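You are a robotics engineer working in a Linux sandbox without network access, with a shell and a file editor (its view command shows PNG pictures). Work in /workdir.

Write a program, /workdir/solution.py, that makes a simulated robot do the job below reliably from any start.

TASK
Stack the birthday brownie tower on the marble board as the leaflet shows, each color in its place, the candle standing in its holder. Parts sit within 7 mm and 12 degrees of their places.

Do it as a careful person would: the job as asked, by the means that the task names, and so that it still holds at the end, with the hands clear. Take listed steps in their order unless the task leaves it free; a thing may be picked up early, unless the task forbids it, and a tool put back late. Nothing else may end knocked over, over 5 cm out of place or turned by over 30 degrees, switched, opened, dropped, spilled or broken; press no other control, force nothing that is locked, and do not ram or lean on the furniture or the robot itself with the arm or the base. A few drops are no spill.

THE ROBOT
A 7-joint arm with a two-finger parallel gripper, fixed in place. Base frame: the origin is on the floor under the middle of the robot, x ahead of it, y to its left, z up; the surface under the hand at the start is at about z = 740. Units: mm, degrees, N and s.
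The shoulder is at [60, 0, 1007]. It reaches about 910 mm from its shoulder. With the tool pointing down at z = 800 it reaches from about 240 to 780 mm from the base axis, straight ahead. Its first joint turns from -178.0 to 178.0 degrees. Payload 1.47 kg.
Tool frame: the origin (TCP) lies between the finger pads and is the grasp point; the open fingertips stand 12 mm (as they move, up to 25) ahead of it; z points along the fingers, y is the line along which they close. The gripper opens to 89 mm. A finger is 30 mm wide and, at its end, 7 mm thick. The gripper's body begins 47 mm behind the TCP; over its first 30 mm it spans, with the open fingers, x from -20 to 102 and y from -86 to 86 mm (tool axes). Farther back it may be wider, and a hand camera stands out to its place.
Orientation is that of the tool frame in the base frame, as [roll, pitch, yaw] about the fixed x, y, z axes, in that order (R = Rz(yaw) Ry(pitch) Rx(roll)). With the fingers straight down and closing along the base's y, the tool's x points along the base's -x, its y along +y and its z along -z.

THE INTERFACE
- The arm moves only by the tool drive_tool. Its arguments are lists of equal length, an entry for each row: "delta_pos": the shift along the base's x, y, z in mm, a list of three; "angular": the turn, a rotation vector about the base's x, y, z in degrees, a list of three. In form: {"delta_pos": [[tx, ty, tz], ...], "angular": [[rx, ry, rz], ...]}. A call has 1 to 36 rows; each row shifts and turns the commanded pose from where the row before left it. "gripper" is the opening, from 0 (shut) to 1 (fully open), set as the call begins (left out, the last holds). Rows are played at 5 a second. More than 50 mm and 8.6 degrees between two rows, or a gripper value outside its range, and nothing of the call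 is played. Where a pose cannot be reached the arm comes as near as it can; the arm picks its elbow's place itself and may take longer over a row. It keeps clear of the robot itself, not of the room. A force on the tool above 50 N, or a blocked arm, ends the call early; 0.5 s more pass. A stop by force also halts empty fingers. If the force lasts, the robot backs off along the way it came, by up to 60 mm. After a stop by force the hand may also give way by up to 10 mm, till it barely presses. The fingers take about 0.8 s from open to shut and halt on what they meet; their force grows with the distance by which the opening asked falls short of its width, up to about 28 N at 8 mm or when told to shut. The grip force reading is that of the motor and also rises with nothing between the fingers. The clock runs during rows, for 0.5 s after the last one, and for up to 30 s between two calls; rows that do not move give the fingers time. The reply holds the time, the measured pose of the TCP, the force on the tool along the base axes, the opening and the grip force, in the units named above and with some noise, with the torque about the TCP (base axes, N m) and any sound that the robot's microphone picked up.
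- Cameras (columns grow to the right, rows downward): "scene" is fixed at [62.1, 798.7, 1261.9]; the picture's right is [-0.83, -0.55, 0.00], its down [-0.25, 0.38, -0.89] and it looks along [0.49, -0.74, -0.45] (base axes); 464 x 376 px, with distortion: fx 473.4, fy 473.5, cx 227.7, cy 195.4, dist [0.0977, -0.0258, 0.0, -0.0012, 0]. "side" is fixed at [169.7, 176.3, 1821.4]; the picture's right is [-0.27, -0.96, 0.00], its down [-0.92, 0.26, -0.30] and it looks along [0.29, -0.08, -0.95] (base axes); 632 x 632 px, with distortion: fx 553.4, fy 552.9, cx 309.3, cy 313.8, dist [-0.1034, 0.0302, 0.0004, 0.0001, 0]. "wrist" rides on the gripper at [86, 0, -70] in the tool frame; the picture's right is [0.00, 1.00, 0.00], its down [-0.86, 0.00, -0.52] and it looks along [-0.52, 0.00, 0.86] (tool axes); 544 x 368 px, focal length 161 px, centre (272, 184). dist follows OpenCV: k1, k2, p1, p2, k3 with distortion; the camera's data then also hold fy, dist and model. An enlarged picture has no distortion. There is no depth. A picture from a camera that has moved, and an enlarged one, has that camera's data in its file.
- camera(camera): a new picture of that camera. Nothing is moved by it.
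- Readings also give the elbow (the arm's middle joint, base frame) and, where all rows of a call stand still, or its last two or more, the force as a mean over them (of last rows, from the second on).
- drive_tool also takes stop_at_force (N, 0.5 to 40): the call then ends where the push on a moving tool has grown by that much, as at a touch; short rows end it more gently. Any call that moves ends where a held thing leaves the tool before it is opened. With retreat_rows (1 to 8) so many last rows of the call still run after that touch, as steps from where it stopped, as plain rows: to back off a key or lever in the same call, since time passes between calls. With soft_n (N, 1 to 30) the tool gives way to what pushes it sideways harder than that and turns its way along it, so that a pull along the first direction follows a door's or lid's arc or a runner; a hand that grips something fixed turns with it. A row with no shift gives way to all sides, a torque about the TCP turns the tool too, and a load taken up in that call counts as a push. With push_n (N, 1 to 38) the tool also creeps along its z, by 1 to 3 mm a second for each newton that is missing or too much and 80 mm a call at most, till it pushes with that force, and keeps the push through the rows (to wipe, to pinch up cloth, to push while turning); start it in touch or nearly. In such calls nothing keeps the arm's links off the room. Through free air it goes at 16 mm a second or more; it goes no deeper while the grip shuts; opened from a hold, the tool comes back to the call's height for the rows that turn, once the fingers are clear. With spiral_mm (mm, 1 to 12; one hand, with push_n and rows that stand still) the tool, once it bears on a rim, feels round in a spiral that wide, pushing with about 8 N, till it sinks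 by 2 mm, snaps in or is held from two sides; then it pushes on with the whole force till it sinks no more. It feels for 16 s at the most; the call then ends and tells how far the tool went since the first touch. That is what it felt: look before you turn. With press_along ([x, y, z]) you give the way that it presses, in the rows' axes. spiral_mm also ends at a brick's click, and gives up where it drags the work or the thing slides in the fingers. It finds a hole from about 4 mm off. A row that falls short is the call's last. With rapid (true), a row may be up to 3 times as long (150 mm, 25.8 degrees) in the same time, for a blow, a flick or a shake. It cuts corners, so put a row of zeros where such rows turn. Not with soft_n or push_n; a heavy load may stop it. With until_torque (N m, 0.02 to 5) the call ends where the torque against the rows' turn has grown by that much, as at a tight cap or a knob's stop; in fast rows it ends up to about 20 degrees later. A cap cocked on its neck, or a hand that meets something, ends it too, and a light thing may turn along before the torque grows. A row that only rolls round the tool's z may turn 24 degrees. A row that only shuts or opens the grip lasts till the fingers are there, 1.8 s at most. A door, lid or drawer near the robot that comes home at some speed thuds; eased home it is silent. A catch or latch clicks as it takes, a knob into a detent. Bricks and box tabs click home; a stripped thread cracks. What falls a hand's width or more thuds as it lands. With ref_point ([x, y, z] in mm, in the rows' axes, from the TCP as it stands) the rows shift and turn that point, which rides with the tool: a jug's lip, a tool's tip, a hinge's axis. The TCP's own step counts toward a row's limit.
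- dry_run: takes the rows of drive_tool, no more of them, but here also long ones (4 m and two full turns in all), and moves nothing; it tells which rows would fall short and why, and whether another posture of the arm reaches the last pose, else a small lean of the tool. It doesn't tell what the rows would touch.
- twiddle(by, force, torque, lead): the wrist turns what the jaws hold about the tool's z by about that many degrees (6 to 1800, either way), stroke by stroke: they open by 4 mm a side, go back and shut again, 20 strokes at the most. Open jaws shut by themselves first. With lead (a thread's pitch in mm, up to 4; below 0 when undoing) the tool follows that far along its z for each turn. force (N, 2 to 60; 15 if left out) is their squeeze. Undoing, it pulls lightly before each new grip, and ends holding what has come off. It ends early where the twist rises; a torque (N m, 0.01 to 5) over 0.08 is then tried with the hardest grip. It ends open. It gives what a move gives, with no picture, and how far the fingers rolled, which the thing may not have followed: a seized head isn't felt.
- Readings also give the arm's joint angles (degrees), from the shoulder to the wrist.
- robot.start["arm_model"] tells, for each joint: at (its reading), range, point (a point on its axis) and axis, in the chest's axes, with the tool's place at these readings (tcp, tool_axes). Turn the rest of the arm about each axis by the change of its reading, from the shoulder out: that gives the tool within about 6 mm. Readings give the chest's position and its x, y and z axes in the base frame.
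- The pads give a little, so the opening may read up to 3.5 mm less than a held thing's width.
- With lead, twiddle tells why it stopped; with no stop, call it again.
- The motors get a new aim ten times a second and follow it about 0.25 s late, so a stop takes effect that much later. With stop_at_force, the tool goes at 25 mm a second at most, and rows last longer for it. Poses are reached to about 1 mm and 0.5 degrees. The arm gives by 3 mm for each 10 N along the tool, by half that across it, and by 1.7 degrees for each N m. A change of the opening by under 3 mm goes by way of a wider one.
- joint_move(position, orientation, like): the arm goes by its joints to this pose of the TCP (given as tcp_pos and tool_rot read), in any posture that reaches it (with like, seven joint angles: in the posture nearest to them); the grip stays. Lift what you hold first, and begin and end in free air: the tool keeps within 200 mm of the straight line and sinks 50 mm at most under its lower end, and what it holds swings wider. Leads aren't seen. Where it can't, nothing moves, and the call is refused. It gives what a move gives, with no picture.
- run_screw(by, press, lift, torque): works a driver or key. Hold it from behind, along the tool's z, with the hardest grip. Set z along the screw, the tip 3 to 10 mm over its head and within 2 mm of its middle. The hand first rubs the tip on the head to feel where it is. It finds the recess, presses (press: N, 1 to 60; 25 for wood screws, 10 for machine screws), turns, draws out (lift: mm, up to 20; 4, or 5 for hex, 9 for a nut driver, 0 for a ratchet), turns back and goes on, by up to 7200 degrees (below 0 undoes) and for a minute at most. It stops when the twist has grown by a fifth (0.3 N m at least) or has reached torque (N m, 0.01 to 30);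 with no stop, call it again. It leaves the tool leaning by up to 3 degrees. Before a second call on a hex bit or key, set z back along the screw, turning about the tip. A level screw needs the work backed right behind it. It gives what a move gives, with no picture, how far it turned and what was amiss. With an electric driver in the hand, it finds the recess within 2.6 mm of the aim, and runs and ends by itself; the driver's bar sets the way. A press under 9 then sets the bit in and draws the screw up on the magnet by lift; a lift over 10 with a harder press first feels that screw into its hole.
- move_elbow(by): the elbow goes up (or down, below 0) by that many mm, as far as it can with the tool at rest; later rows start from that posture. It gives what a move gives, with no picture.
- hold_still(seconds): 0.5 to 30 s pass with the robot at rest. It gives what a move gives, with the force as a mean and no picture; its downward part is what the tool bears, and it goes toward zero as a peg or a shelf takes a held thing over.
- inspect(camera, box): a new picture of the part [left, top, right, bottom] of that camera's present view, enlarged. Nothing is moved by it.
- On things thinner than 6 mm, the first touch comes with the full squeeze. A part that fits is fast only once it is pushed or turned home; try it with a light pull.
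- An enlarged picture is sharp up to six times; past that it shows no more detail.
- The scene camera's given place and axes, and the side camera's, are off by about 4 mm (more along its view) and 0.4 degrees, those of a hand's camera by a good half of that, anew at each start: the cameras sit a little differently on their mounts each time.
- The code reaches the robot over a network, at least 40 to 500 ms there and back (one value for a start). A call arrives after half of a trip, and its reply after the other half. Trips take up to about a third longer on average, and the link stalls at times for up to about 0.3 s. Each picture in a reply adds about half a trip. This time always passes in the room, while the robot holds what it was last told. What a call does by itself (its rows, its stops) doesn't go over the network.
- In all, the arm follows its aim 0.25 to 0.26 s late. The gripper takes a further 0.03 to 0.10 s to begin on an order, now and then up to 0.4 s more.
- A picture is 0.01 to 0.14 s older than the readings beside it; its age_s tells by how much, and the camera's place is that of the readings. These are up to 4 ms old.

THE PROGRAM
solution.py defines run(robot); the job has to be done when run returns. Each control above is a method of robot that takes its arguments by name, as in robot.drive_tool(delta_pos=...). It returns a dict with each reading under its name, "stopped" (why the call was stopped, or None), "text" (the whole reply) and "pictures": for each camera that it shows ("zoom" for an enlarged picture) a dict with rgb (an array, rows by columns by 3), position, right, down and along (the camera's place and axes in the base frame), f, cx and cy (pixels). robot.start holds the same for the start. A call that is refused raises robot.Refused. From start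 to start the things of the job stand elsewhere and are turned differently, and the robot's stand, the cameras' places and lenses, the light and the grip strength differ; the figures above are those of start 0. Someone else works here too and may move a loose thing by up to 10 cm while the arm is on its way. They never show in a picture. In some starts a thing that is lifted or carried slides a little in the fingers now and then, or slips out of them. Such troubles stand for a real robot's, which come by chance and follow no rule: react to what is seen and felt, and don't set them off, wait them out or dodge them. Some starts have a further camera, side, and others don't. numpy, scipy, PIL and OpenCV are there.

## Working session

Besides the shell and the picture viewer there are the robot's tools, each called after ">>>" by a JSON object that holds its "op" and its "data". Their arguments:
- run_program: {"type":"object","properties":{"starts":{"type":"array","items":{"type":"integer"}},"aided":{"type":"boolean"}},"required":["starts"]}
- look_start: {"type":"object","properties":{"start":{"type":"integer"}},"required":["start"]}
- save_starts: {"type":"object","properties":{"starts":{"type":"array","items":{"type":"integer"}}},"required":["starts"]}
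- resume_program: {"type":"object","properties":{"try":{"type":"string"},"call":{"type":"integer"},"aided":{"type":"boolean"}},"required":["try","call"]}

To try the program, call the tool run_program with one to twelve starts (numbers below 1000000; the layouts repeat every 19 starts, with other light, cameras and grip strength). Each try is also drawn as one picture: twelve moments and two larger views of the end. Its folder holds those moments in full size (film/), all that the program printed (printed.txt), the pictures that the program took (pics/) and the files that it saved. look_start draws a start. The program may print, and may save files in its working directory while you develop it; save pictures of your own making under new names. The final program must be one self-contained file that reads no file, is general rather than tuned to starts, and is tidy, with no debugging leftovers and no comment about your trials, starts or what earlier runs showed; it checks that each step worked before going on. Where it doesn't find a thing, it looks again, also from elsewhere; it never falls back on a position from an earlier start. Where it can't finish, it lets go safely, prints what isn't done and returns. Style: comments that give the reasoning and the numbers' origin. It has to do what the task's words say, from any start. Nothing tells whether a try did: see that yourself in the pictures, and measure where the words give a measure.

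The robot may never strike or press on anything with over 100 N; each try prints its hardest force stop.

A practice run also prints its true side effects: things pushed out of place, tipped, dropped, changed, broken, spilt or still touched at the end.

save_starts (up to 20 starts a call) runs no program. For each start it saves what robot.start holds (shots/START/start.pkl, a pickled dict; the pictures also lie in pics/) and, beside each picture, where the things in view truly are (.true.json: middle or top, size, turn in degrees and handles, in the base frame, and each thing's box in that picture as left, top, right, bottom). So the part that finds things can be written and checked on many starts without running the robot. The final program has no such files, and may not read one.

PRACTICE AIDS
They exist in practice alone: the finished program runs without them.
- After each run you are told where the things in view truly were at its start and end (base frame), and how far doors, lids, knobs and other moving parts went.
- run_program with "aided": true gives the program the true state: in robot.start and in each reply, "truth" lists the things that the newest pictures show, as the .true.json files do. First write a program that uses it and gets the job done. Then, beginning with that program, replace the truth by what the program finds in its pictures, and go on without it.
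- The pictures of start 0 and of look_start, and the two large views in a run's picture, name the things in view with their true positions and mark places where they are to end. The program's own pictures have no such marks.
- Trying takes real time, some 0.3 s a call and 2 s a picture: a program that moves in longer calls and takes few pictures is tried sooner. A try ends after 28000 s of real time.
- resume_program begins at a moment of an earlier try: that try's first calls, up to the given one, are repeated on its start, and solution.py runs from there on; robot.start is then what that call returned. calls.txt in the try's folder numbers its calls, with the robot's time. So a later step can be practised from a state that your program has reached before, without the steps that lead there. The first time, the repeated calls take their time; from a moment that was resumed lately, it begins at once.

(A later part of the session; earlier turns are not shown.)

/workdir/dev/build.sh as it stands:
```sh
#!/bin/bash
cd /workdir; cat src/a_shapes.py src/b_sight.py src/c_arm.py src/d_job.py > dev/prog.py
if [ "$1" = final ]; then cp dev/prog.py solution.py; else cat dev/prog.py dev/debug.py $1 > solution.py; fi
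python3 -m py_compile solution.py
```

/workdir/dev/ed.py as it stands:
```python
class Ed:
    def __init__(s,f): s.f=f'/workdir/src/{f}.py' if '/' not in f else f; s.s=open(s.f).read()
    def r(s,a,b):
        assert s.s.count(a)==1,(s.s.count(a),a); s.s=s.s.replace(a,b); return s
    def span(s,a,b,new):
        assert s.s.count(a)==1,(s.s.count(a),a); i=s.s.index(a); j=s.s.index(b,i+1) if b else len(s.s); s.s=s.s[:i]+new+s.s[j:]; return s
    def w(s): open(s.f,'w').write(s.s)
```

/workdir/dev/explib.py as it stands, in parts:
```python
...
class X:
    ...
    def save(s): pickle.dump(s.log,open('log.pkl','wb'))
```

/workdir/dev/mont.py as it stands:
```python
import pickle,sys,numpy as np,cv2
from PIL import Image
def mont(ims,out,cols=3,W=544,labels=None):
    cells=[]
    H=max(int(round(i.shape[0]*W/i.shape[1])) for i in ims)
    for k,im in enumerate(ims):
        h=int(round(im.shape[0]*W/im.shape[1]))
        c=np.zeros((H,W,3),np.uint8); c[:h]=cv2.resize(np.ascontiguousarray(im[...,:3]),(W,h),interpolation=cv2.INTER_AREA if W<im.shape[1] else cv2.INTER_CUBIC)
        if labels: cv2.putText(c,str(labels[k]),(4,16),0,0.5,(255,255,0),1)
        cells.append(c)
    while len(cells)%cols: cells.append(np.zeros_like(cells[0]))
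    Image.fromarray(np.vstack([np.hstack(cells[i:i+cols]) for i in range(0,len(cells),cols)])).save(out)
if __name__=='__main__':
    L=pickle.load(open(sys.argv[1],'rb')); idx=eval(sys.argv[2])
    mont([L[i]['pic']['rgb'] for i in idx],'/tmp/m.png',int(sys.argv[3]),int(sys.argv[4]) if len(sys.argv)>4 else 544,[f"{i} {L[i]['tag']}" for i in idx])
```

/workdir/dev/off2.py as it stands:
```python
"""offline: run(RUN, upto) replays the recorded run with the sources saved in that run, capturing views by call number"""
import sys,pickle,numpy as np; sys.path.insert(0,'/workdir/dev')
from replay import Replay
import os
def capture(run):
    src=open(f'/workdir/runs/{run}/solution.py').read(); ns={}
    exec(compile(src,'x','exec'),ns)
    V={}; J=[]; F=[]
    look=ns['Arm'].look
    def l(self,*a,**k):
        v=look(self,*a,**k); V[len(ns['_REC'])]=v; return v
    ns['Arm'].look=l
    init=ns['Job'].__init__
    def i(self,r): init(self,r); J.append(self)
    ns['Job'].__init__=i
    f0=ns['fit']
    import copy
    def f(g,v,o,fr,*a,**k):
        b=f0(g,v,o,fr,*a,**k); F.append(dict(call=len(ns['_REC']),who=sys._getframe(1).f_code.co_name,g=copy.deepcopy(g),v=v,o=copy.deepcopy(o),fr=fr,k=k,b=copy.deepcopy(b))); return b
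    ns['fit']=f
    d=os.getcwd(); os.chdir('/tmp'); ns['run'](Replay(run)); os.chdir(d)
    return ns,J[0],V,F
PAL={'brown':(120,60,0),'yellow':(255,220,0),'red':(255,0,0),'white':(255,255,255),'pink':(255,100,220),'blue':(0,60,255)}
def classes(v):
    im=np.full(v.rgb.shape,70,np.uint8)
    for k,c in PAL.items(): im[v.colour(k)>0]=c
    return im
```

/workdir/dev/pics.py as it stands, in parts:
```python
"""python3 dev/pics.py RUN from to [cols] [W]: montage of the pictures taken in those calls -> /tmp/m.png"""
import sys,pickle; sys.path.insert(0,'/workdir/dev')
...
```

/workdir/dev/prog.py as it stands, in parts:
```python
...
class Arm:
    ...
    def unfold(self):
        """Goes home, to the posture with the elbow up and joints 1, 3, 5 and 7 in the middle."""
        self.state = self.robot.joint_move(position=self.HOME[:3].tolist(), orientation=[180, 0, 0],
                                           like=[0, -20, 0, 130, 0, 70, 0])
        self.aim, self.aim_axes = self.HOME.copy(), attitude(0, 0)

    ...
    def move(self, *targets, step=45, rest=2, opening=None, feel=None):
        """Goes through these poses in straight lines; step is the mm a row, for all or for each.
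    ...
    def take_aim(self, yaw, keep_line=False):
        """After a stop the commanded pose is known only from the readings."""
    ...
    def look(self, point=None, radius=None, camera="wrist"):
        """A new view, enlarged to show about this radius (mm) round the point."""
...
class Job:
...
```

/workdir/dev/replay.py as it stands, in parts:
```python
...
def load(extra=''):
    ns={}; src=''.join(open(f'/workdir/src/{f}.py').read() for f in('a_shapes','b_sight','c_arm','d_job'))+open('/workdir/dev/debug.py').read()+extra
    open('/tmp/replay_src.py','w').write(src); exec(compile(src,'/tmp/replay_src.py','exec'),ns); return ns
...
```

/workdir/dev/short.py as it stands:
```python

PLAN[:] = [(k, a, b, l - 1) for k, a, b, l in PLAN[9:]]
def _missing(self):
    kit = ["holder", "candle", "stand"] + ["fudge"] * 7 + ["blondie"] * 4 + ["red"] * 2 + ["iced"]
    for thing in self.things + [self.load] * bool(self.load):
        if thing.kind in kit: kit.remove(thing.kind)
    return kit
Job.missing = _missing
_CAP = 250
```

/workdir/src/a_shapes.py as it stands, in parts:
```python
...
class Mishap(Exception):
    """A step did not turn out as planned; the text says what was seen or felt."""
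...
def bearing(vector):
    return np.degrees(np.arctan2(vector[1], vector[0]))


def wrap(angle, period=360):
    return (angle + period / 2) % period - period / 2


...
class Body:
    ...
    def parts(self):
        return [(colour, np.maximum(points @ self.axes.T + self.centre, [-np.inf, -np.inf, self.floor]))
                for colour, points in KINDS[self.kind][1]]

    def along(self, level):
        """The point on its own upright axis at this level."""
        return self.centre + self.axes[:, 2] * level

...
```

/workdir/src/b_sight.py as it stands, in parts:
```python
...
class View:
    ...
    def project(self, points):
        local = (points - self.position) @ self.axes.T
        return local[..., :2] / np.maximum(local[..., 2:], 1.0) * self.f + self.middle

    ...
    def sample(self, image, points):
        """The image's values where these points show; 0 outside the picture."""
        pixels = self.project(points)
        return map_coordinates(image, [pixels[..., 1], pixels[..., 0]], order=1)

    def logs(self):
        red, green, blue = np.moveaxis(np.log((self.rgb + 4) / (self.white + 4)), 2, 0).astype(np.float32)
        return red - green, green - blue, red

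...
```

```bash
cd /workdir && grep -v "fit \(refit\|search\|board_s\)" runs/014_start17/trace.txt | sed -n '/^\[15[89] /,/^\[177 /p' | cut -c1-250 | head -24; echo; grep -n " dry " runs/014_start17/trace.txt | head -5 | cut -c1-200;  grep -v "fit \(refit\|search\|board_s\)\| j " runs/014_start9/trace.txt | sed -n '1,/plant holder/p' | cut -c1-170 | sed -n '7,60p'
```

```text
[158 t=210]    fit examine holder [863.3, -81.9, 762.1] yaw 2.4 lean 3.7 m 0.93 s 0.94 d [-3.7, 1.1, 0.0] err [0.3, 0.1, 0.1] 24.4 tilt 0
[159 t=210]    dry would fall short: row 5, 6, 7, 8 (row 5: the arm is stretched; short by 17.0 mm and 15.0 degrees; no clear posture reaches the last pose from here)
[160 t=210]    dry would fall short: row 5, 6, 7 (row 5: the arm is stretched; short by 32.0 mm and 25.0 degrees; no clear posture reaches the last pose from here)
[161 t=210]    dry would fall short: row 5, 6, 7 (row 5: the arm is stretched; short by 27.0 mm and 20.0 degrees; no clear posture reaches the last pose from here)
[162 t=210]    dry would fall short: row 5, 6, 7 (row 5: the arm is stretched; short by 15.0 mm and 10.0 degrees; no clear posture reaches the last pose from here; it does with the tool turned by [-12.0, -21.0, -17.0] degrees about the base axes)
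[163 t=210]    dry would fall short: row 5, 6, 7, 8 (row 5: the arm is stretched; short by 10.0 mm and 8.0 degrees; no clear posture reaches the last pose from here)
[164 t=210]    dry would fall short: row 2, 3, 4, 5 (row 2: the arm is stretched; short by 3.0 mm and 1.0 degrees; no clear posture reaches the last pose from here)
[165 t=210]    dry would fall short: row 3, 4, 5, 6 (row 3: the arm is stretched; short by 25.0 mm and 12.0 degrees; no clear posture reaches the last pose from here)
[166 t=210]    dry would fall short: row 3, 4, 5 (row 3: the arm is stretched; short by 63.0 mm and 20.0 degrees; no clear posture reaches the last pose from here)
[167 t=210]    dry would fall short: row 2, 3, 4, 5 (row 2: the arm is stretched; short by 7.0 mm and 2.0 degrees; no clear posture reaches the last pose from here)
[168 t=210]    dry would fall short: row 2, 3, 4, 5 (row 2: the arm is stretched; short by 6.0 mm and 3.0 degrees; no clear posture reaches the last pose from here)
[169 t=210]    dry would fall short: row 3, 4, 5, 6 (row 3: the arm is stretched; short by 31.0 mm and 17.0 degrees; no clear posture reaches the last pose from here)
[170 t=210]    dry would fall short: row 2, 3, 4, 5 (row 2: the arm is stretched; short by 7.0 mm and 2.0 degrees; no clear posture reaches the last pose from here)
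[171 t=210]    dry would fall short: row 3, 4, 5, 6 (row 3: the arm is stretched; short by 35.0 mm and 17.0 degrees; no clear posture reaches the last pose from here)
[172 t=210]    dry would fall short: row 3, 4, 5, 6 (row 3: the arm is stretched; short by 34.0 mm and 19.0 degrees; no clear posture reaches the last pose from here)
[173 t=210]    dry would fall short: row 2, 3, 4, 5 (row 2: the arm is stretched; short by 13.0 mm and 5.0 degrees; no clear posture reaches the last pose from here)
[174 t=210]    dry would fall short: row 2, 3, 4, 5 (row 2: the arm is stretched; short by 15.0 mm and 5.0 degrees; no clear posture reaches the last pose from here)
[175 t=210]    dry would fall short: row 3, 4, 5, 6 (row 3: the arm is stretched; short by 43.0 mm and 19.0 degrees; no clear posture reaches the last pose from here)
[176 t=210]    dry would fall short: row 3, 4, 5, 6 (row 3: the arm is stretched; short by 40.0 mm and 25.0 degrees; no clear posture reaches the last pose from here)
[177 t=210]    dry would fall short: row 3, 4, 5, 6 (row 3: the arm is stretched; short by 40.0 mm and 22.0 degrees; no clear posture reaches the last pose from here)

172:[149 t=200]    dry would fall short: row 4, 5, 6 (row 4: the arm is stretched; short by 106.0 mm and 19.0 degrees; no clear posture reaches the last pose from here)
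177:[159 t=210]    dry would fall short: row 5, 6, 7, 8 (row 5: the arm is stretched; short by 17.0 mm and 15.0 degrees; no clear posture reaches the last pose from here)
178:[160 t=210]    dry would fall short: row 5, 6, 7 (row 5: the arm is stretched; short by 32.0 mm and 25.0 degrees; no clear posture reaches the last pose from here)
179:[161 t=210]    dry would fall short: row 5, 6, 7 (row 5: the arm is stretched; short by 27.0 mm and 20.0 degrees; no clear posture reaches the last pose from here)
180:[162 t=210]    dry would fall short: row 5, 6, 7 (row 5: the arm is stretched; short by 15.0 mm and 10.0 degrees; no clear posture reaches the last pose from here; it does with the tool turned by 
[14 t=25] go_home
[22 t=43]    fit find_leaflet leaflet [938.6, 157.8, 829.0] yaw 8.0 lean 30.0 m 0.84 s 0.10 d [36.9, 57.8, 0.0] 
[22 t=43] fill 0
[22 t=43] fetch
[29 t=58]   -> [593.8, -224.3, 783.0] [593.7, -224.4, 782.8, -2.1, 0.0] w 41.9 load [1.08, 0.0, 24.28] 0.0
[30 t=58]    STOP stopped in row 10: the held thing left the tool; the commanded pose is now the measured one
[32 t=63] !! fill stopped in row 10: the held thing left the tool; the commanded pose is now the measured one
[32 t=63] withdraw
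[34 t=66] go_home
[36 t=70] survey
[42 t=80]    fit find_leaflet leaflet [938.0, 157.7, 829.0] yaw 8.4 lean 30.0 m 0.84 s 0.10 d [36.3, 57.7, 0.0] 
[42 t=80] check_tower
[44 t=85] fill 0
[44 t=85] fetch
[51 t=95]   -> [615.3, -77.9, 798.3] [615.2, -77.9, 798.0, -1.36, 0.0] w 42.1 load [-1.25, 0.0, 26.48] 0.0
[54 t=98]    fit measure_load fudge [624.8, 42.1, 813.2] yaw 177.9 lean 0.4 m 0.98 s 0.89 d [-1.2, 0.0, -1.0] err [-1.2, 0.1, -0.8] -0.1 tilt 0
[55 t=100] lower [630.15, 40.71, 799.82, -2.24, 0.0] 11
[56 t=103]   -> [632.8, 39.8, 798.3] [630.15, 40.71, 798.3, -2.24, 0.0] w 42.1 load [-2.43, -0.0, 27.47] -0.36
[56 t=103] let_go 47.0
[59 t=106] fill 1
[59 t=106] fetch
[66 t=118]   -> [519.1, -216.0, 781.8] [518.97, -214.81, 782.09, -4.31, 0.0] w 41.9 load [-0.26, 0.0, 23.46] 0.0
[69 t=122]    fit measure_load red [625.1, -16.3, 812.6] yaw 87.9 lean 0.0 m 0.98 s 0.89 d [0.0, 0.9, -1.6] err [0.1, 0.7, -1.4] -0.1 tilt 0
[70 t=124] lower [625.44, -17.32, 797.42, -92.24, 0.0] 11
[71 t=127]   -> [626.9, -17.6, 795.9] [625.44, -17.32, 795.9, -92.24, 0.0] w 41.9 load [-1.17, -0.0, 25.06] -0.02
[71 t=127] let_go 47.0
[74 t=130] fill 2
[74 t=130] fetch
[81 t=142]   -> [595.5, 265.3, 780.9] [595.4, 265.2, 780.8, 10.57, 0.0] w 42.3 load [-0.49, 0.0, 21.8] 0.0
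[84 t=146]    fit measure_load fudge [568.0, -13.9, 810.0] yaw 177.8 lean 1.0 m 0.99 s 0.87 d [-1.1, 0.0, -2.3] err [-1.0, 0.1, -1.0] -0.2 tilt 0
[85 t=147] lower [570.13, -13.99, 796.42, -2.24, 0.0] 11
[86 t=151]   -> [569.8, -13.2, 795.0] [570.13, -13.99, 795.0, -2.24, 0.0] w 42.3 load [-1.6, -0.0, 24.07] -1.14
[86 t=151] let_go 47.0
[89 t=155] fill 3
[89 t=155] fetch
[96 t=167]   -> [498.9, -429.8, 780.5] [498.9, -429.8, 780.2, -4.82, 0.0] w 42.2 load [-0.45, 0.0, 22.66] -0.1
[99 t=171]    fit measure_load red [569.0, 42.7, 811.4] yaw 88.0 lean 1.2 m 0.98 s 0.89 d [0.1, 1.9, -0.9] err [-0.0, 1.7, -1.6] 0.0 tilt 0
[100 t=173] lower [570.66, 40.68, 795.97, -92.24, -0.1] 11
[101 t=176]   -> [572.7, 42.4, 794.4] [570.66, 40.68, 794.4, -92.24, -0.1] w 42.2 load [-2.31, -0.01, 23.61] -1.36
[101 t=176] let_go 47.0
[104 t=179] check_tower
[106 t=184] fill 4
[106 t=184] fetch
[113 t=196]   -> [612.9, 192.7, 784.8] [613.0, 192.6, 784.7, 11.65, 0.0] w 42.1 load [-2.82, 0.0, 25.47] 0.1
[116 t=198]    fit measure_load iced [597.7, 13.3, 839.8] yaw 177.8 lean 1.5 m 0.93 s 0.48 d [0.7, -0.0, -0.7] err [0.7, 0.3, 0.8] -0.2 tilt 0
[117 t=200] lower [600.23, 13.36, 826.5, -2.24, 0.1] 11
[118 t=204]   -> [599.4, 13.4, 826.9] [600.23, 13.36, 826.9, -2.24, 0.1] w 42.1 load [-2.15, 0.0, 26.14] 1.69
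[118 t=204] let_go 47.0
[121 t=207] check_tower
[123 t=210] plant holder
```

View /workdir/runs/014_start9/film.png

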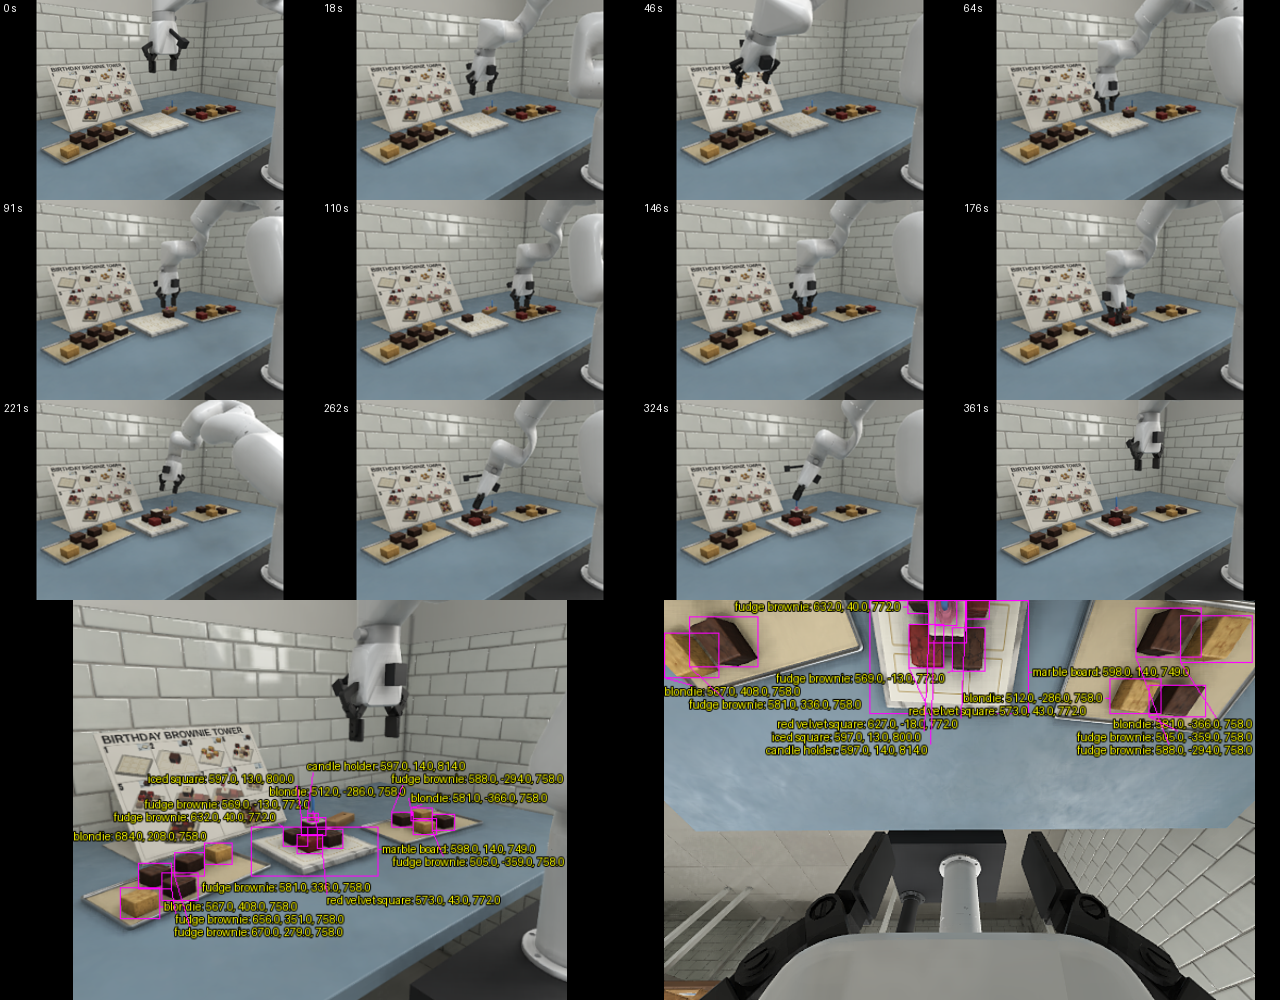

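```bash
cd /workdir && python3 - <<'E'
import pickle,numpy as np
s,rec=pickle.load(open('runs/014_start9/rec.pkl','rb'))
c=None
for i,(n,k,r) in enumerate(rec[:122]):
    if n=='joint_move': c=np.array(k['position'],float); print(i+1,'JM',np.round(r['tcp_pos']-c,1))
    elif n=='drive_tool':
        d=np.array(k['delta_pos']); c=c+d.sum(0); rest=0
        for row,a in zip(d[::-1],k['angular'][::-1]):
            if abs(row).max()<1e-9 and np.abs(a).max()<1e-6: rest+=1
            else: break
        if i>40: print(i+1,len(d),'rest',rest,'last',np.round(d[max(0,len(d)-1-rest)],1),'err',np.round(r['tcp_pos']-c,1),'STOP' if r['stopped'] else '', r['stopped'][-60:] if r['stopped'] else '')
        if r['stopped']: c=np.array(r['tcp_pos'])
    elif n=='inspect' and i>40: print(i+1,'     look',np.round(np.array(r['tcp_pos'])-c,1) if 'tcp_pos' in r else '')
E
```

```text
1 JM [ 0.   0.4 -0.6]
16 JM [-0.2  0.4  0.1]
36 JM [-0.4  0.3  0.2]
42      look 
43 10 rest 3 last [  4.1 -41.3  -7.3] err [-2.3 -0.6 -1.6]  
44      look 
46 8 rest 3 last [ 17.1 -22.9 -26.2] err [-1.2 -0.5 -2.8]  
47      look 
49 3 rest 1 last [-1.4  0.1 -0.2] err [-0.7  0.1 -1.5]  
50 10 rest 2 last [ 0.  0. -2.] err [-0.8 -0.6  0.2]  
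51 1 rest 1 last [0. 0. 0.] err [-0.7 -0.6  0.5]  
53 7 rest 3 last [ 4.6 39.6  8.3] err [-2.6  0.6  2.1]  
54      look 
55 2 rest 1 last [ 3.  -1.3 -5.9] err [-1.9  0.6  0.9]  
56 15 rest 0 last [ 0.   0.  -1.9] err [ 0.1 -0.3  8.5] STOP ose now lies on the row's line, as far along as the tool got
57 1 rest 1 last [0. 0. 0.] err [-0.1  0.  -0.1]  
58 5 rest 2 last [ 0.   0.  10.2] err [-0.2 -0.5  0.9]  
59      look 
61 11 rest 3 last [-16.1 -36.3  -1.9] err [-0.1  1.8  2.2]  
62      look 
64 3 rest 1 last [-1.  -1.9 -1.3] err [-0.6  0.8  1.1]  
65 10 rest 2 last [ 0.  0. -2.] err [-0.   0.1  1.3]  
66 1 rest 1 last [0. 0. 0.] err [0.1 0.1 1.6]  
68 15 rest 3 last [ 9.7 18.   4.2] err [-0.4  0.2  3.8]  
69      look 
70 2 rest 1 last [ 0.3  0.2 -5.3] err [-0.7  0.3  2.4]  
71 15 rest 0 last [ 0.   0.  -1.9] err [ 1.  -0.  10.3] STOP ose now lies on the row's line, as far along as the tool got
72 1 rest 1 last [0. 0. 0.] err [-1.  -0.2 -0.2]  
73 5 rest 2 last [ 0.  0. 11.] err [-1.1  0.5  0.3]  
74      look 
76 17 rest 3 last [-2.4 21.7 -1. ] err [-1.  -1.4  2.7]  
77      look 
79 3 rest 1 last [ 0.3  1.5 -1.9] err [-1.7 -0.4  2. ]  
80 10 rest 2 last [ 0.  0. -2.] err [-0.8 -0.4  0.4]  
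81 1 rest 1 last [0. 0. 0.] err [-0.7 -0.3  0.5]  
83 11 rest 3 last [ -3.8 -39.9   1.9] err [-0.2 -0.4  0.4]  
84      look 
85 2 rest 1 last [ 0.9 -0.  -2.7] err [-0.9 -0.3 -0.3]  
86 15 rest 0 last [ 0.   0.  -1.9] err [-1.   0.4  7. ] STOP ose now lies on the row's line, as far along as the tool got
87 1 rest 1 last [0. 0. 0.] err [0.  0.1 0.1]  
88 5 rest 2 last [ 0.   0.  11.4] err [-0.1  0.3  0.2]  
89      look 
91 14 rest 3 last [ -7.1 -41.8  -1.3] err [-1.4 -2.   1.7]  
92      look 
94 3 rest 1 last [ 1.   1.7 -2.2] err [-1.1 -1.5  1.2]  
95 10 rest 2 last [ 0.  0. -2.] err [-0.8 -0.1  0.1]  
96 1 rest 1 last [0. 0. 0.] err [-0.8 -0.1  0.4]  
98 15 rest 3 last [ 6.5 42.9  1.3] err [-2.6 -2.3  0. ]  
99      look 
100 2 rest 1 last [ 1.8  0.4 -4. ] err [-2.  -1.7 -0.4]  
101 15 rest 0 last [ 0.   0.  -1.9] err [-0.6 -0.6  6.5] STOP ose now lies on the row's line, as far along as the tool got
102 1 rest 1 last [0. 0. 0.] err [-0.4 -0.2 -0.2]  
103 5 rest 2 last [ 0.   0.  11.6] err [-0.2  0.7  0.1]  
104      look 
105 16 rest 3 last [-2.  -2.4  8.9] err [-0.2 -0.3 -1. ]  
106      look 
108 9 rest 3 last [ 12.2  35.6 -23.9] err [-1.8 -0.5 -1.1]  
109      look 
111 3 rest 1 last [2.2 1.  1.8] err [-2.1 -0.5 -0.4]  
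112 10 rest 2 last [ 0.  0. -2.] err [ 1.  -0.2  0.3]  
113 1 rest 1 last [0. 0. 0.] err [ 0.9 -0.1  0.4]  
115 9 rest 3 last [ -2.4 -35.9  14.6] err [-0.1 -0.3  0.4]  
116      look 
117 2 rest 1 last [-0.3  0.1 -4.4] err [-0.5 -1.4  0.2]  
118 15 rest 0 last [ 0.   0.  -1.9] err [-0.1 -0.2  8.7] STOP ose now lies on the row's line, as far along as the tool got
119 1 rest 1 last [0. 0. 0.] err [0. 0. 0.]  
120 5 rest 2 last [ 0.   0.  10.8] err [-0.1  0.1  1. ]  
121      look 
122 7 rest 3 last [-17.1   0.3  25.5] err [ 0.3 -2.3 -1.2]  
```

```bash
cd /workdir
cat > dev/e6.py <<'E'

def _run(robot):
    job = Job(robot); arm = job.arm
    arm.unfold(); arm.white['scene'] = np.ones(3) * 200
    cam = np.array(robot.start['pictures']['scene']['position'])
    p = np.array([560, 0, 900.])
    b = wrap(bearing(p - cam) + 90, 180)
    for yaw, w in ((b, 32), (b - 90, 32), (b - 90, 89), (b + 90, 32)):
        arm.move(np.r_[p, yaw, 0], opening=w)
        arm.look(p + Z * 110, 190, 'scene')
E
dev/build.sh dev/e6.py
```

```text
(no output)
```

>>> {"op": "run_program", "data": {"starts": [1], "aided": true}}

```text
start 1: the program ran to its end; ended at 17 s after 9 calls; force stops 0; side effects: none; picture: runs/015_start1/film.png
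truly, at the start (base frame, mm): marble board middle [587.0, -4.0, 749.0], turned -90.0 degrees; fudge brownie middle [502.0, 280.0, 758.0], turned -90.0 degrees; blondie middle [614.0, -373.0, 758.0], turned -96.0 degrees; blondie middle [498.0, 426.0, 758.0], turned -87.0 degrees; blondie middle [547.0, -292.0, 758.0], turned -99.0 degrees; blondie middle [579.0, 209.0, 758.0], turned -92.0 degrees; fudge brownie middle [631.0, -228.0, 758.0], turned -94.0 degrees; fudge brownie middle [576.0, 355.0, 758.0], turned -87.0 degrees; fudge brownie middle [539.0, -365.0, 758.0], turned -96.0 degrees; fudge brownie middle [500.0, 353.0, 758.0], turned -85.0 degrees; red velvet square middle [530.0, -437.0, 758.0], turned -96.0 degrees; fudge brownie middle [578.0, 282.0, 758.0], turned -84.0 degrees; fudge brownie middle [622.0, -301.0, 758.0], turned -100.0 degrees; red velvet square middle [555.0, -220.0, 758.0], turned -96.0 degrees; iced square middle [503.0, 207.0, 758.0], turned -89.0 degrees; candle holder middle [802.0, -156.0, 762.0], turned -64.0 degrees
truly, at the end (base frame, mm): marble board middle [587.0, -4.0, 749.0], turned -90.0 degrees; fudge brownie middle [502.0, 280.0, 758.0], turned -90.0 degrees; blondie middle [614.0, -373.0, 758.0], turned -96.0 degrees; blondie middle [498.0, 426.0, 758.0], turned -87.0 degrees; blondie middle [547.0, -292.0, 758.0], turned -99.0 degrees; blondie middle [579.0, 209.0, 758.0], turned -92.0 degrees; fudge brownie middle [631.0, -228.0, 758.0], turned -94.0 degrees; fudge brownie middle [576.0, 355.0, 758.0], turned -87.0 degrees; fudge brownie middle [539.0, -365.0, 758.0], turned -96.0 degrees; fudge brownie middle [500.0, 353.0, 758.0], turned -85.0 degrees; red velvet square middle [530.0, -437.0, 758.0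], turned -96.0 degrees; fudge brownie middle [578.0, 282.0, 758.0], turned -84.0 degrees; fudge brownie middle [622.0, -301.0, 758.0], turned -100.0 degrees; red velvet square middle [555.0, -220.0, 758.0], turned -96.0 degrees; iced square middle [503.0, 207.0, 758.0], turned -89.0 degrees; candle holder middle [802.0, -156.0, 762.0], turned -64.0 degrees
calls 9 t 17 cpu 0
```

```bash
cd /workdir && python3 - <<'E' 2>&1 | grep -v '^calls'
import sys; sys.path.insert(0,'dev')
from off2 import *
import cv2
from PIL import Image
ns,job,V,F=capture('015_start1'); ims=[]
p=np.array([560,0,900.])
for i,v in V.items():
    d=p-v.position; r=np.cross(d,[0,0,1]); r/=np.linalg.norm(r)
    a=np.arange(-130,130,.6); z=np.arange(300,-40,-.6)
    G=p+a[None,:,None]*r+z[:,None,None]*np.array([0,0,1.])
    im=np.ascontiguousarray(np.dstack([v.sample(v.rgb[...,k],G) for k in range(3)]).clip(0,255).astype(np.uint8))
    for k in range(-20,300,20): y=int((300-k)/.6); cv2.line(im,(0,y),(12,y),(255,0,0),1); cv2.putText(im,str(k),(14,y+4),0,.35,(255,0,0))
    for k in range(-120,130,20): x=int((k+130)/.6); cv2.line(im,(x,0),(x,600),(255,255,0),1) if k%40==0 else None; cv2.putText(im,str(k),(x-8,560),0,.33,(255,0,0))
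    ims.append(im)
Image.fromarray(np.hstack(ims)).save('/tmp/m.png')
E
```

```text
(no output)
```

View /tmp/m.png

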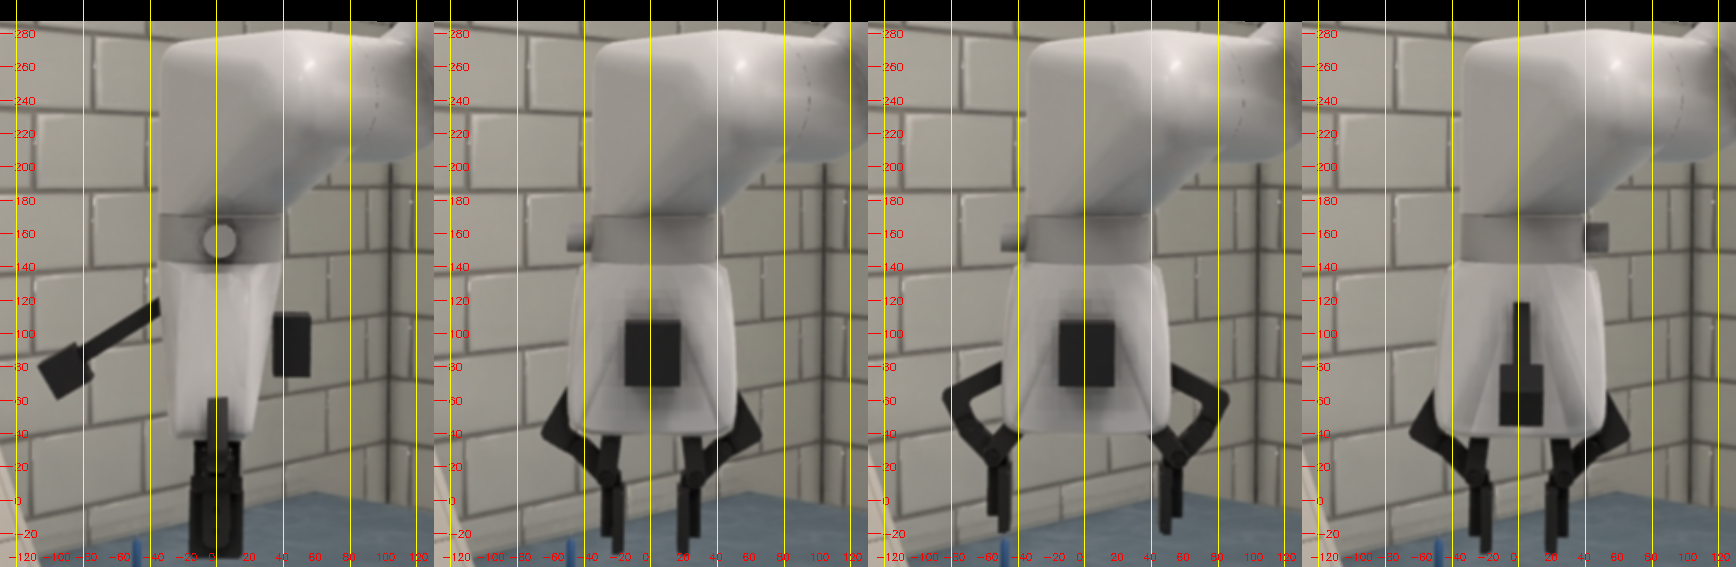

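```bash
cd /workdir && python3 - <<'E'
import sys; sys.path.insert(0,'dev')
from ed import Ed
Ed('a_shapes').r('''    behind = [((-20, -86, -77), (102, 86, -47)), ((-50, -60, -260), (110, 60, -77))]
''','''    elbows = 55 + 0.35 * width
    behind = [((-10, -elbows, -85), (10, elbows, -35)),     # the links' outer joints
              ((-38, -52, -280), (38, 52, -55)),            # body and wrist
              ((-57, -18, -125), (108, 18, -58))]           # the camera on its stalk, and a box opposite
''').r('''"""The hand as boxes: those that''','''"""The hand as boxes, measured in side views: those that''').w()
Ed('c_arm').span('''        error = self.position - self.aim[:3]''','''        return False''','''        # After a fast move the arm stays up to 4 mm from its aim; a slow one brings it within 1 mm.
        if np.linalg.norm(self.position - self.aim[:3]) > 10 or "out of reach" in self.state["text"]:
            self.take_aim(self.aim[3])
            raise Mishap("the arm fell short of its goal")
''').w()
e=Ed('d_job')
e.r('''        """Up, across and down, no higher than it takes to pass everything by 9 mm."""''','''        """Up, across and down, no higher than it takes to pass everything by 9 mm, or at a pinch by 4."""''')
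e.r('''        for level in np.arange(min(start[2], pose[2]), self.CEILING, 8):
''','''        for room, level in itertools.product((9, 4), np.arange(min(start[2], pose[2]), self.CEILING, 8)):
''').r("with_load=True) > 9 for","with_load=True) > room for")
e.r("(25, 35, 10, 0, -10, -20, -30) if pin","(25, 33, 41, 10, 0, -10, -20, -30) if pin")
e.w()
E
python3 - <<'E' 2>&1 | grep -v '^calls\|^Look\|^The tow'
import sys; sys.path.insert(0,'dev')
from off2 import *
from mont import mont
import cv2
ns,job,V,F=capture('014_start9'); ims=[];lab=[]
def draw(v,b,half=60):
    im=np.ascontiguousarray(v.rgb.clip(0,255).astype(np.uint8)); c=classes(v)
    for x in (im,c):
        for col,p in b.parts(): cv2.polylines(x,[cv2.convexHull((v.project(p)*16).astype(np.int32))],True,(0,255,0),1,cv2.LINE_AA,4)
    return [im,c]
for f in F:
    if (f['call'],f['who']) in ((191,'views_of_pin'),(191,'measure_load'),(180,'refit')) or f['call']==207 and len(f['g'])==1:
        for v in f['v'][:2]: ims+=draw(v,f['b']); lab+=[f['call']]*2
mont(ims,'/tmp/m.png',4,480,lab)
E
```

```text
(no output)
```

View /tmp/m.png

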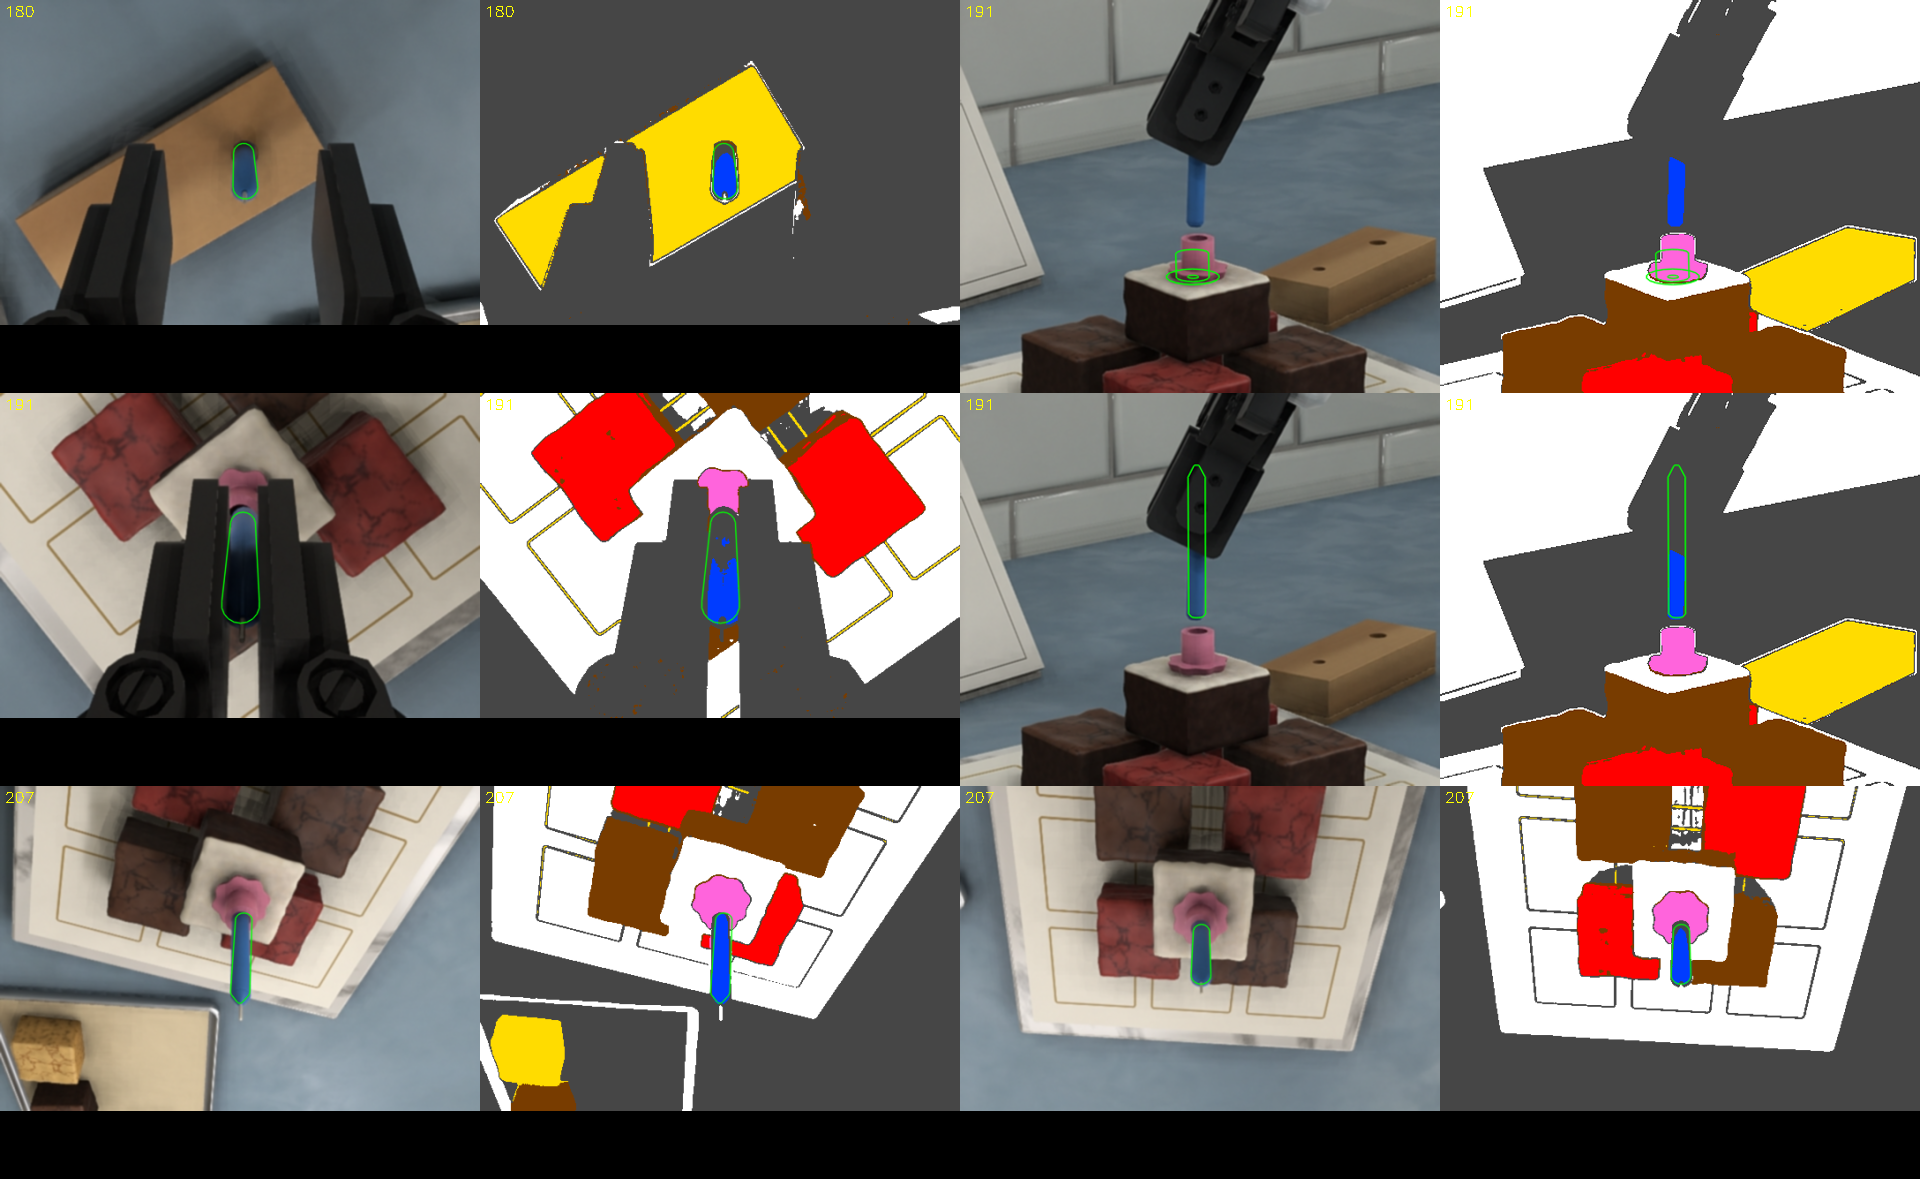

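```bash
cd /workdir && python3 - <<'E' 2>&1 | grep -v '^calls\|^Look\|^The tow\|^  \|^Trace\|^System\|^$'
import sys; sys.path.insert(0,'dev')
from off2 import *
import cv2
for run in ('014_start9','014_start17','013_start1','013_start2','013_start4'):
    ns,job,V,F=capture(run)
    W=[];S=[]
    for i,v in V.items():
        if v.white is None: continue
        u,w,l=v.logs(); s=cv2.GaussianBlur(u+w,(0,0),.5); t=s[(s<-.15)&(l>-2.5)]
        if t.size>20000: (S if v.white is job.arm.white['scene'] else W).append(np.percentile(t,[50,5,1.5]))
    print(run,'wrist',np.round(np.min(W,0),2),np.round(np.median(W,0),2),'scene',np.round(np.min(S,0),2) if S else '')
    for f in F:
        if f['b'].kind=='candle' and f['who']=='measure_load':
            for v in f['v']:
                u,w,l=v.logs(); p=np.array([f['b'].along(z) for z in range(-28,29,5)])
                if v is f['v'][0]: p=p+3*np.array([*(v.position-f['b'].centre)[:2]/np.linalg.norm((v.position-f['b'].centre)[:2]),0])
                print(np.round(v.sample(u+w,p),2).tolist())
E
```

```text
014_start9 wrist [-0.31 -0.59 -1.  ] [-0.3  -0.31 -0.32] scene [-0.3  -0.33 -0.88]
[-0.49000000953674316, -0.5799999833106995, -0.6299999952316284, -0.699999988079071, -0.7400000095367432, -0.7300000190734863, -0.7099999785423279, -0.5600000023841858, -0.6299999952316284, -0.7300000190734863, -0.7900000214576721, -0.8100000023841858]
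[-1.1200000047683716, -1.149999976158142, -1.1399999856948853, -1.100000023841858, -1.1100000143051147, -0.11999999731779099, -0.10999999940395355, -0.10000000149011612, -0.14000000059604645, -0.12999999523162842, -0.10999999940395355, -0.10999999940395355]
[-0.5, -0.5799999833106995, -0.6499999761581421, -0.699999988079071, -0.7300000190734863, -0.7699999809265137, -0.7200000286102295, -0.6100000143051147, -0.6600000262260437, -0.7400000095367432, -0.8600000143051147, -0.8700000047683716]
[-1.100000023841858, -1.1100000143051147, -1.1299999952316284, -1.1399999856948853, -1.0700000524520874, -0.14000000059604645, -0.09000000357627869, -0.10999999940395355, -0.10000000149011612, -0.14000000059604645, -0.12999999523162842, -0.11999999731779099]
014_start17 wrist [-0.32 -0.33 -0.99] [-0.3  -0.32 -0.33] scene 
013_start1 wrist [-0.31 -0.33 -0.78] [-0.3  -0.32 -0.32] scene [-0.3  -0.32 -0.79]
013_start2 wrist [-0.32 -0.34 -0.65] [-0.3  -0.32 -0.33] scene 
013_start4 wrist [-0.31 -0.33 -0.33] [-0.3  -0.32 -0.32] scene [-0.31 -0.32 -0.33]
```

```bash
cd /workdir && cat > dev/errs.py <<'E'
import pickle,sys,numpy as np
def errs(run,a,b):
    s,rec=pickle.load(open(f'runs/{run}/rec.pkl','rb')); c=None
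    for i,(n,k,r) in enumerate(rec[:b]):
        if n=='joint_move': c=np.array(k['position'],float)
        elif n=='drive_tool':
            d=np.array(k['delta_pos']); c=c+d.sum(0)
            if i+1>=a: print(i+1,len(d),'sum',np.round(d.sum(0),1),'pos',r['tcp_pos'],'err',np.round(r['tcp_pos']-c,1),'F',r['contact_force'],'w',r['gripper_width'],(r['stopped'] or '')[:40])
            if r['stopped']:
                if 'as was asked' in r['stopped']: c[2]=r['tcp_pos'][2]
                else: c=np.array(r['tcp_pos'])
if __name__=='__main__': errs(sys.argv[1],int(sys.argv[2]),int(sys.argv[3]))
E
python3 dev/errs.py 014_start9 146 154;python3 dev/errs.py 014_start9 189 197; python3 dev/errs.py 013_start1 125 133;python3 dev/errs.py 013_start2 127 135;python3 dev/errs.py 013_start4 130 138
```

```text
146 4 sum [ -1.3  -0.6 -11.8] pos [594.7, 9.9, 866.5] err [ 2.  -0.1  0.6] F [-0.9, -0.4, -0.1] w 12.7 
149 4 sum [-0.9  0.1 -3.4] pos [592.3, 10.1, 861.4] err [ 0.4 -0.1 -1.2] F [0.5, 0.2, -0.3] w 12.7 
150 5 sum [ 1.5 -0.1  1.7] pos [595.3, 9.9, 862.1] err [ 1.9 -0.2 -2.2] F [0.3, 0.5, 0.4] w 12.7 
151 5 sum [-1.5  0.2  1. ] pos [591.7, 10.0, 863.6] err [-0.2 -0.3 -1.8] F [-0.1, -0.6, -0.2] w 12.7 
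152 5 sum [ 2.1  0.  -0.5] pos [594.2, 9.9, 863.9] err [ 0.2 -0.4 -1. ] F [-0.4, -0.4, -0.3] w 12.7 
153 21 sum [  0.   0. -21.] pos [594.1, 9.9, 846.6] err [ 0.1 -0.4  2.7] F [0.3, -0.6, -0.1] w 12.7 stopped in row 20: the force on the tool
154 1 sum [0. 0. 0.] pos [593.3, 10.5, 846.7] err [-0.7  0.2  0.1] F [1.3, -0.5, 0.6] w 22.2 
189 4 sum [  1.1  -2.6 -11.6] pos [594.5, 8.5, 888.4] err [-1.1  2.1  0.3] F [0.6, 0.5, 0.4] w 6.4 
192 4 sum [-1.   0.5 -3.4] pos [593.2, 9.2, 886.5] err [-1.4  2.3  1.8] F [-0.4, -0.3, -0.6] w 6.4 
193 4 sum [ 0.3 -0.2 -1.5] pos [594.1, 8.7, 883.5] err [-0.8  2.   0.4] F [-0.9, 0.2, -0.1] w 6.4 
194 5 sum [-0.6  0.3  1.5] pos [594.1, 8.9, 884.7] err [-0.1  2.   0.1] F [0.0, -0.3, -1.2] w 6.4 
195 5 sum [-0.6  0.1  0.3] pos [593.4, 9.6, 884.8] err [-0.2  2.6 -0.1] F [-0.6, 0.4, -0.2] w 6.4 
196 18 sum [  0.   0. -18.] pos [593.2, 9.4, 871.5] err [-0.4  2.4  4.6] F [0.3, 0.0, 0.0] w 6.4 stopped in row 16: the force on the tool
197 1 sum [0. 0. 0.] pos [593.2, 9.4, 871.5] err [-0.4  2.4  0. ] F [0.3, -0.2, 0.0] w 16.0 
125 3 sum [-3.4 -0.4 -3.2] pos [583.9, -6.7, 874.2] err [ 2.2  0.1 -0.7] F [0.0, -0.6, 0.1] w 11.7 
128 4 sum [ 0.9 -0.1 -4.4] pos [584.3, -6.0, 869.5] err [ 1.7  0.9 -1. ] F [-0.4, -0.6, -0.1] w 11.7 
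129 5 sum [ 0.6 -0.9  0.3] pos [584.4, -7.3, 869.7] err [ 1.2  0.5 -1.1] F [-0.7, 1.2, 0.4] w 11.7 
130 5 sum [0.5 0.4 0.1] pos [584.4, -5.7, 870.1] err [ 0.7  1.7 -0.8] F [0.8, -0.2, 0.4] w 11.7 
131 4 sum [ 0.5 -1.2 -0.3] pos [585.3, -7.2, 870.1] err [ 1.1  1.4 -0.5] F [-0.6, 0.4, -0.5] w 11.7 
132 21 sum [  0.   0. -21.] pos [585.7, -7.6, 853.3] err [1.5 1.  3.7] F [0.0, -0.4, 2.0] w 11.7 stopped in row 18: the force on the tool
133 1 sum [0. 0. 0.] pos [585.7, -7.6, 853.2] err [ 1.5  1.  -0.1] F [0.5, 0.1, 0.1] w 22.1 
127 3 sum [-1.2  1.1 -4.9] pos [648.6, 10.8, 871.7] err [-0.2 -1.4  0.9] F [-0.1, -0.1, 0.0] w 13.1 
130 4 sum [-0.2  0.4 -4.5] pos [648.8, 10.9, 867.5] err [ 0.2 -1.7  1.2] F [-0.3, 0.1, 0.6] w 13.1 
131 4 sum [-0.4  0.3 -0.3] pos [648.1, 11.9, 867.2] err [-0.2 -1.   1.1] F [0.8, 0.6, 0.1] w 13.1 
132 5 sum [ 0.3 -0.7  0. ] pos [648.5, 10.2, 867.3] err [-0.1 -2.   1.2] F [0.0, -0.4, -0.7] w 13.1 
133 5 sum [-0.1  1.  -0.1] pos [648.5, 12.0, 867.3] err [-0.1 -1.2  1.3] F [-0.2, -0.5, -0.2] w 13.1 
134 21 sum [  0.   0. -21.] pos [648.8, 11.8, 852.6] err [ 0.2 -1.4  7.6] F [0.2, 0.6, -0.1] w 13.1 stopped in row 17: the force on the tool
135 1 sum [0. 0. 0.] pos [648.8, 11.7, 852.5] err [ 0.2 -1.5 -0.1] F [-0.3, -1.0, -0.8] w 22.8 
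130 3 sum [ 0.7  0.7 -6.5] pos [602.6, 3.3, 868.2] err [ 0.9 -0.6 -1.4] F [0.1, 0.1, -0.4] w 11.9 
133 4 sum [ 0.6  1.2 -3.5] pos [602.9, 5.1, 864.5] err [ 0.6  0.  -1.6] F [-1.3, 0.7, -0.6] w 11.9 
134 5 sum [ 0.3 -0.6  0.2] pos [603.7, 4.2, 865.4] err [ 1.1 -0.3 -0.9] F [0.1, -0.1, -1.2] w 11.9 
135 4 sum [-0.5  0.3 -0.7] pos [602.8, 5.4, 864.4] err [ 0.7  0.7 -1.1] F [-0.4, -0.3, -0.8] w 11.9 
136 5 sum [ 0.4 -0.9  0.3] pos [603.5, 4.3, 864.0] err [ 1.   0.5 -1.8] F [0.8, 0.2, 0.2] w 11.9 
137 21 sum [  0.   0. -21.] pos [603.2, 4.1, 848.1] err [0.7 0.3 3.3] F [0.1, -0.5, 0.3] w 11.9 stopped in row 18: the force on the tool
138 1 sum [0. 0. 0.] pos [603.2, 4.1, 848.1] err [0.7 0.3 0. ] F [0.1, 0.2, 0.1] w 21.3 
```

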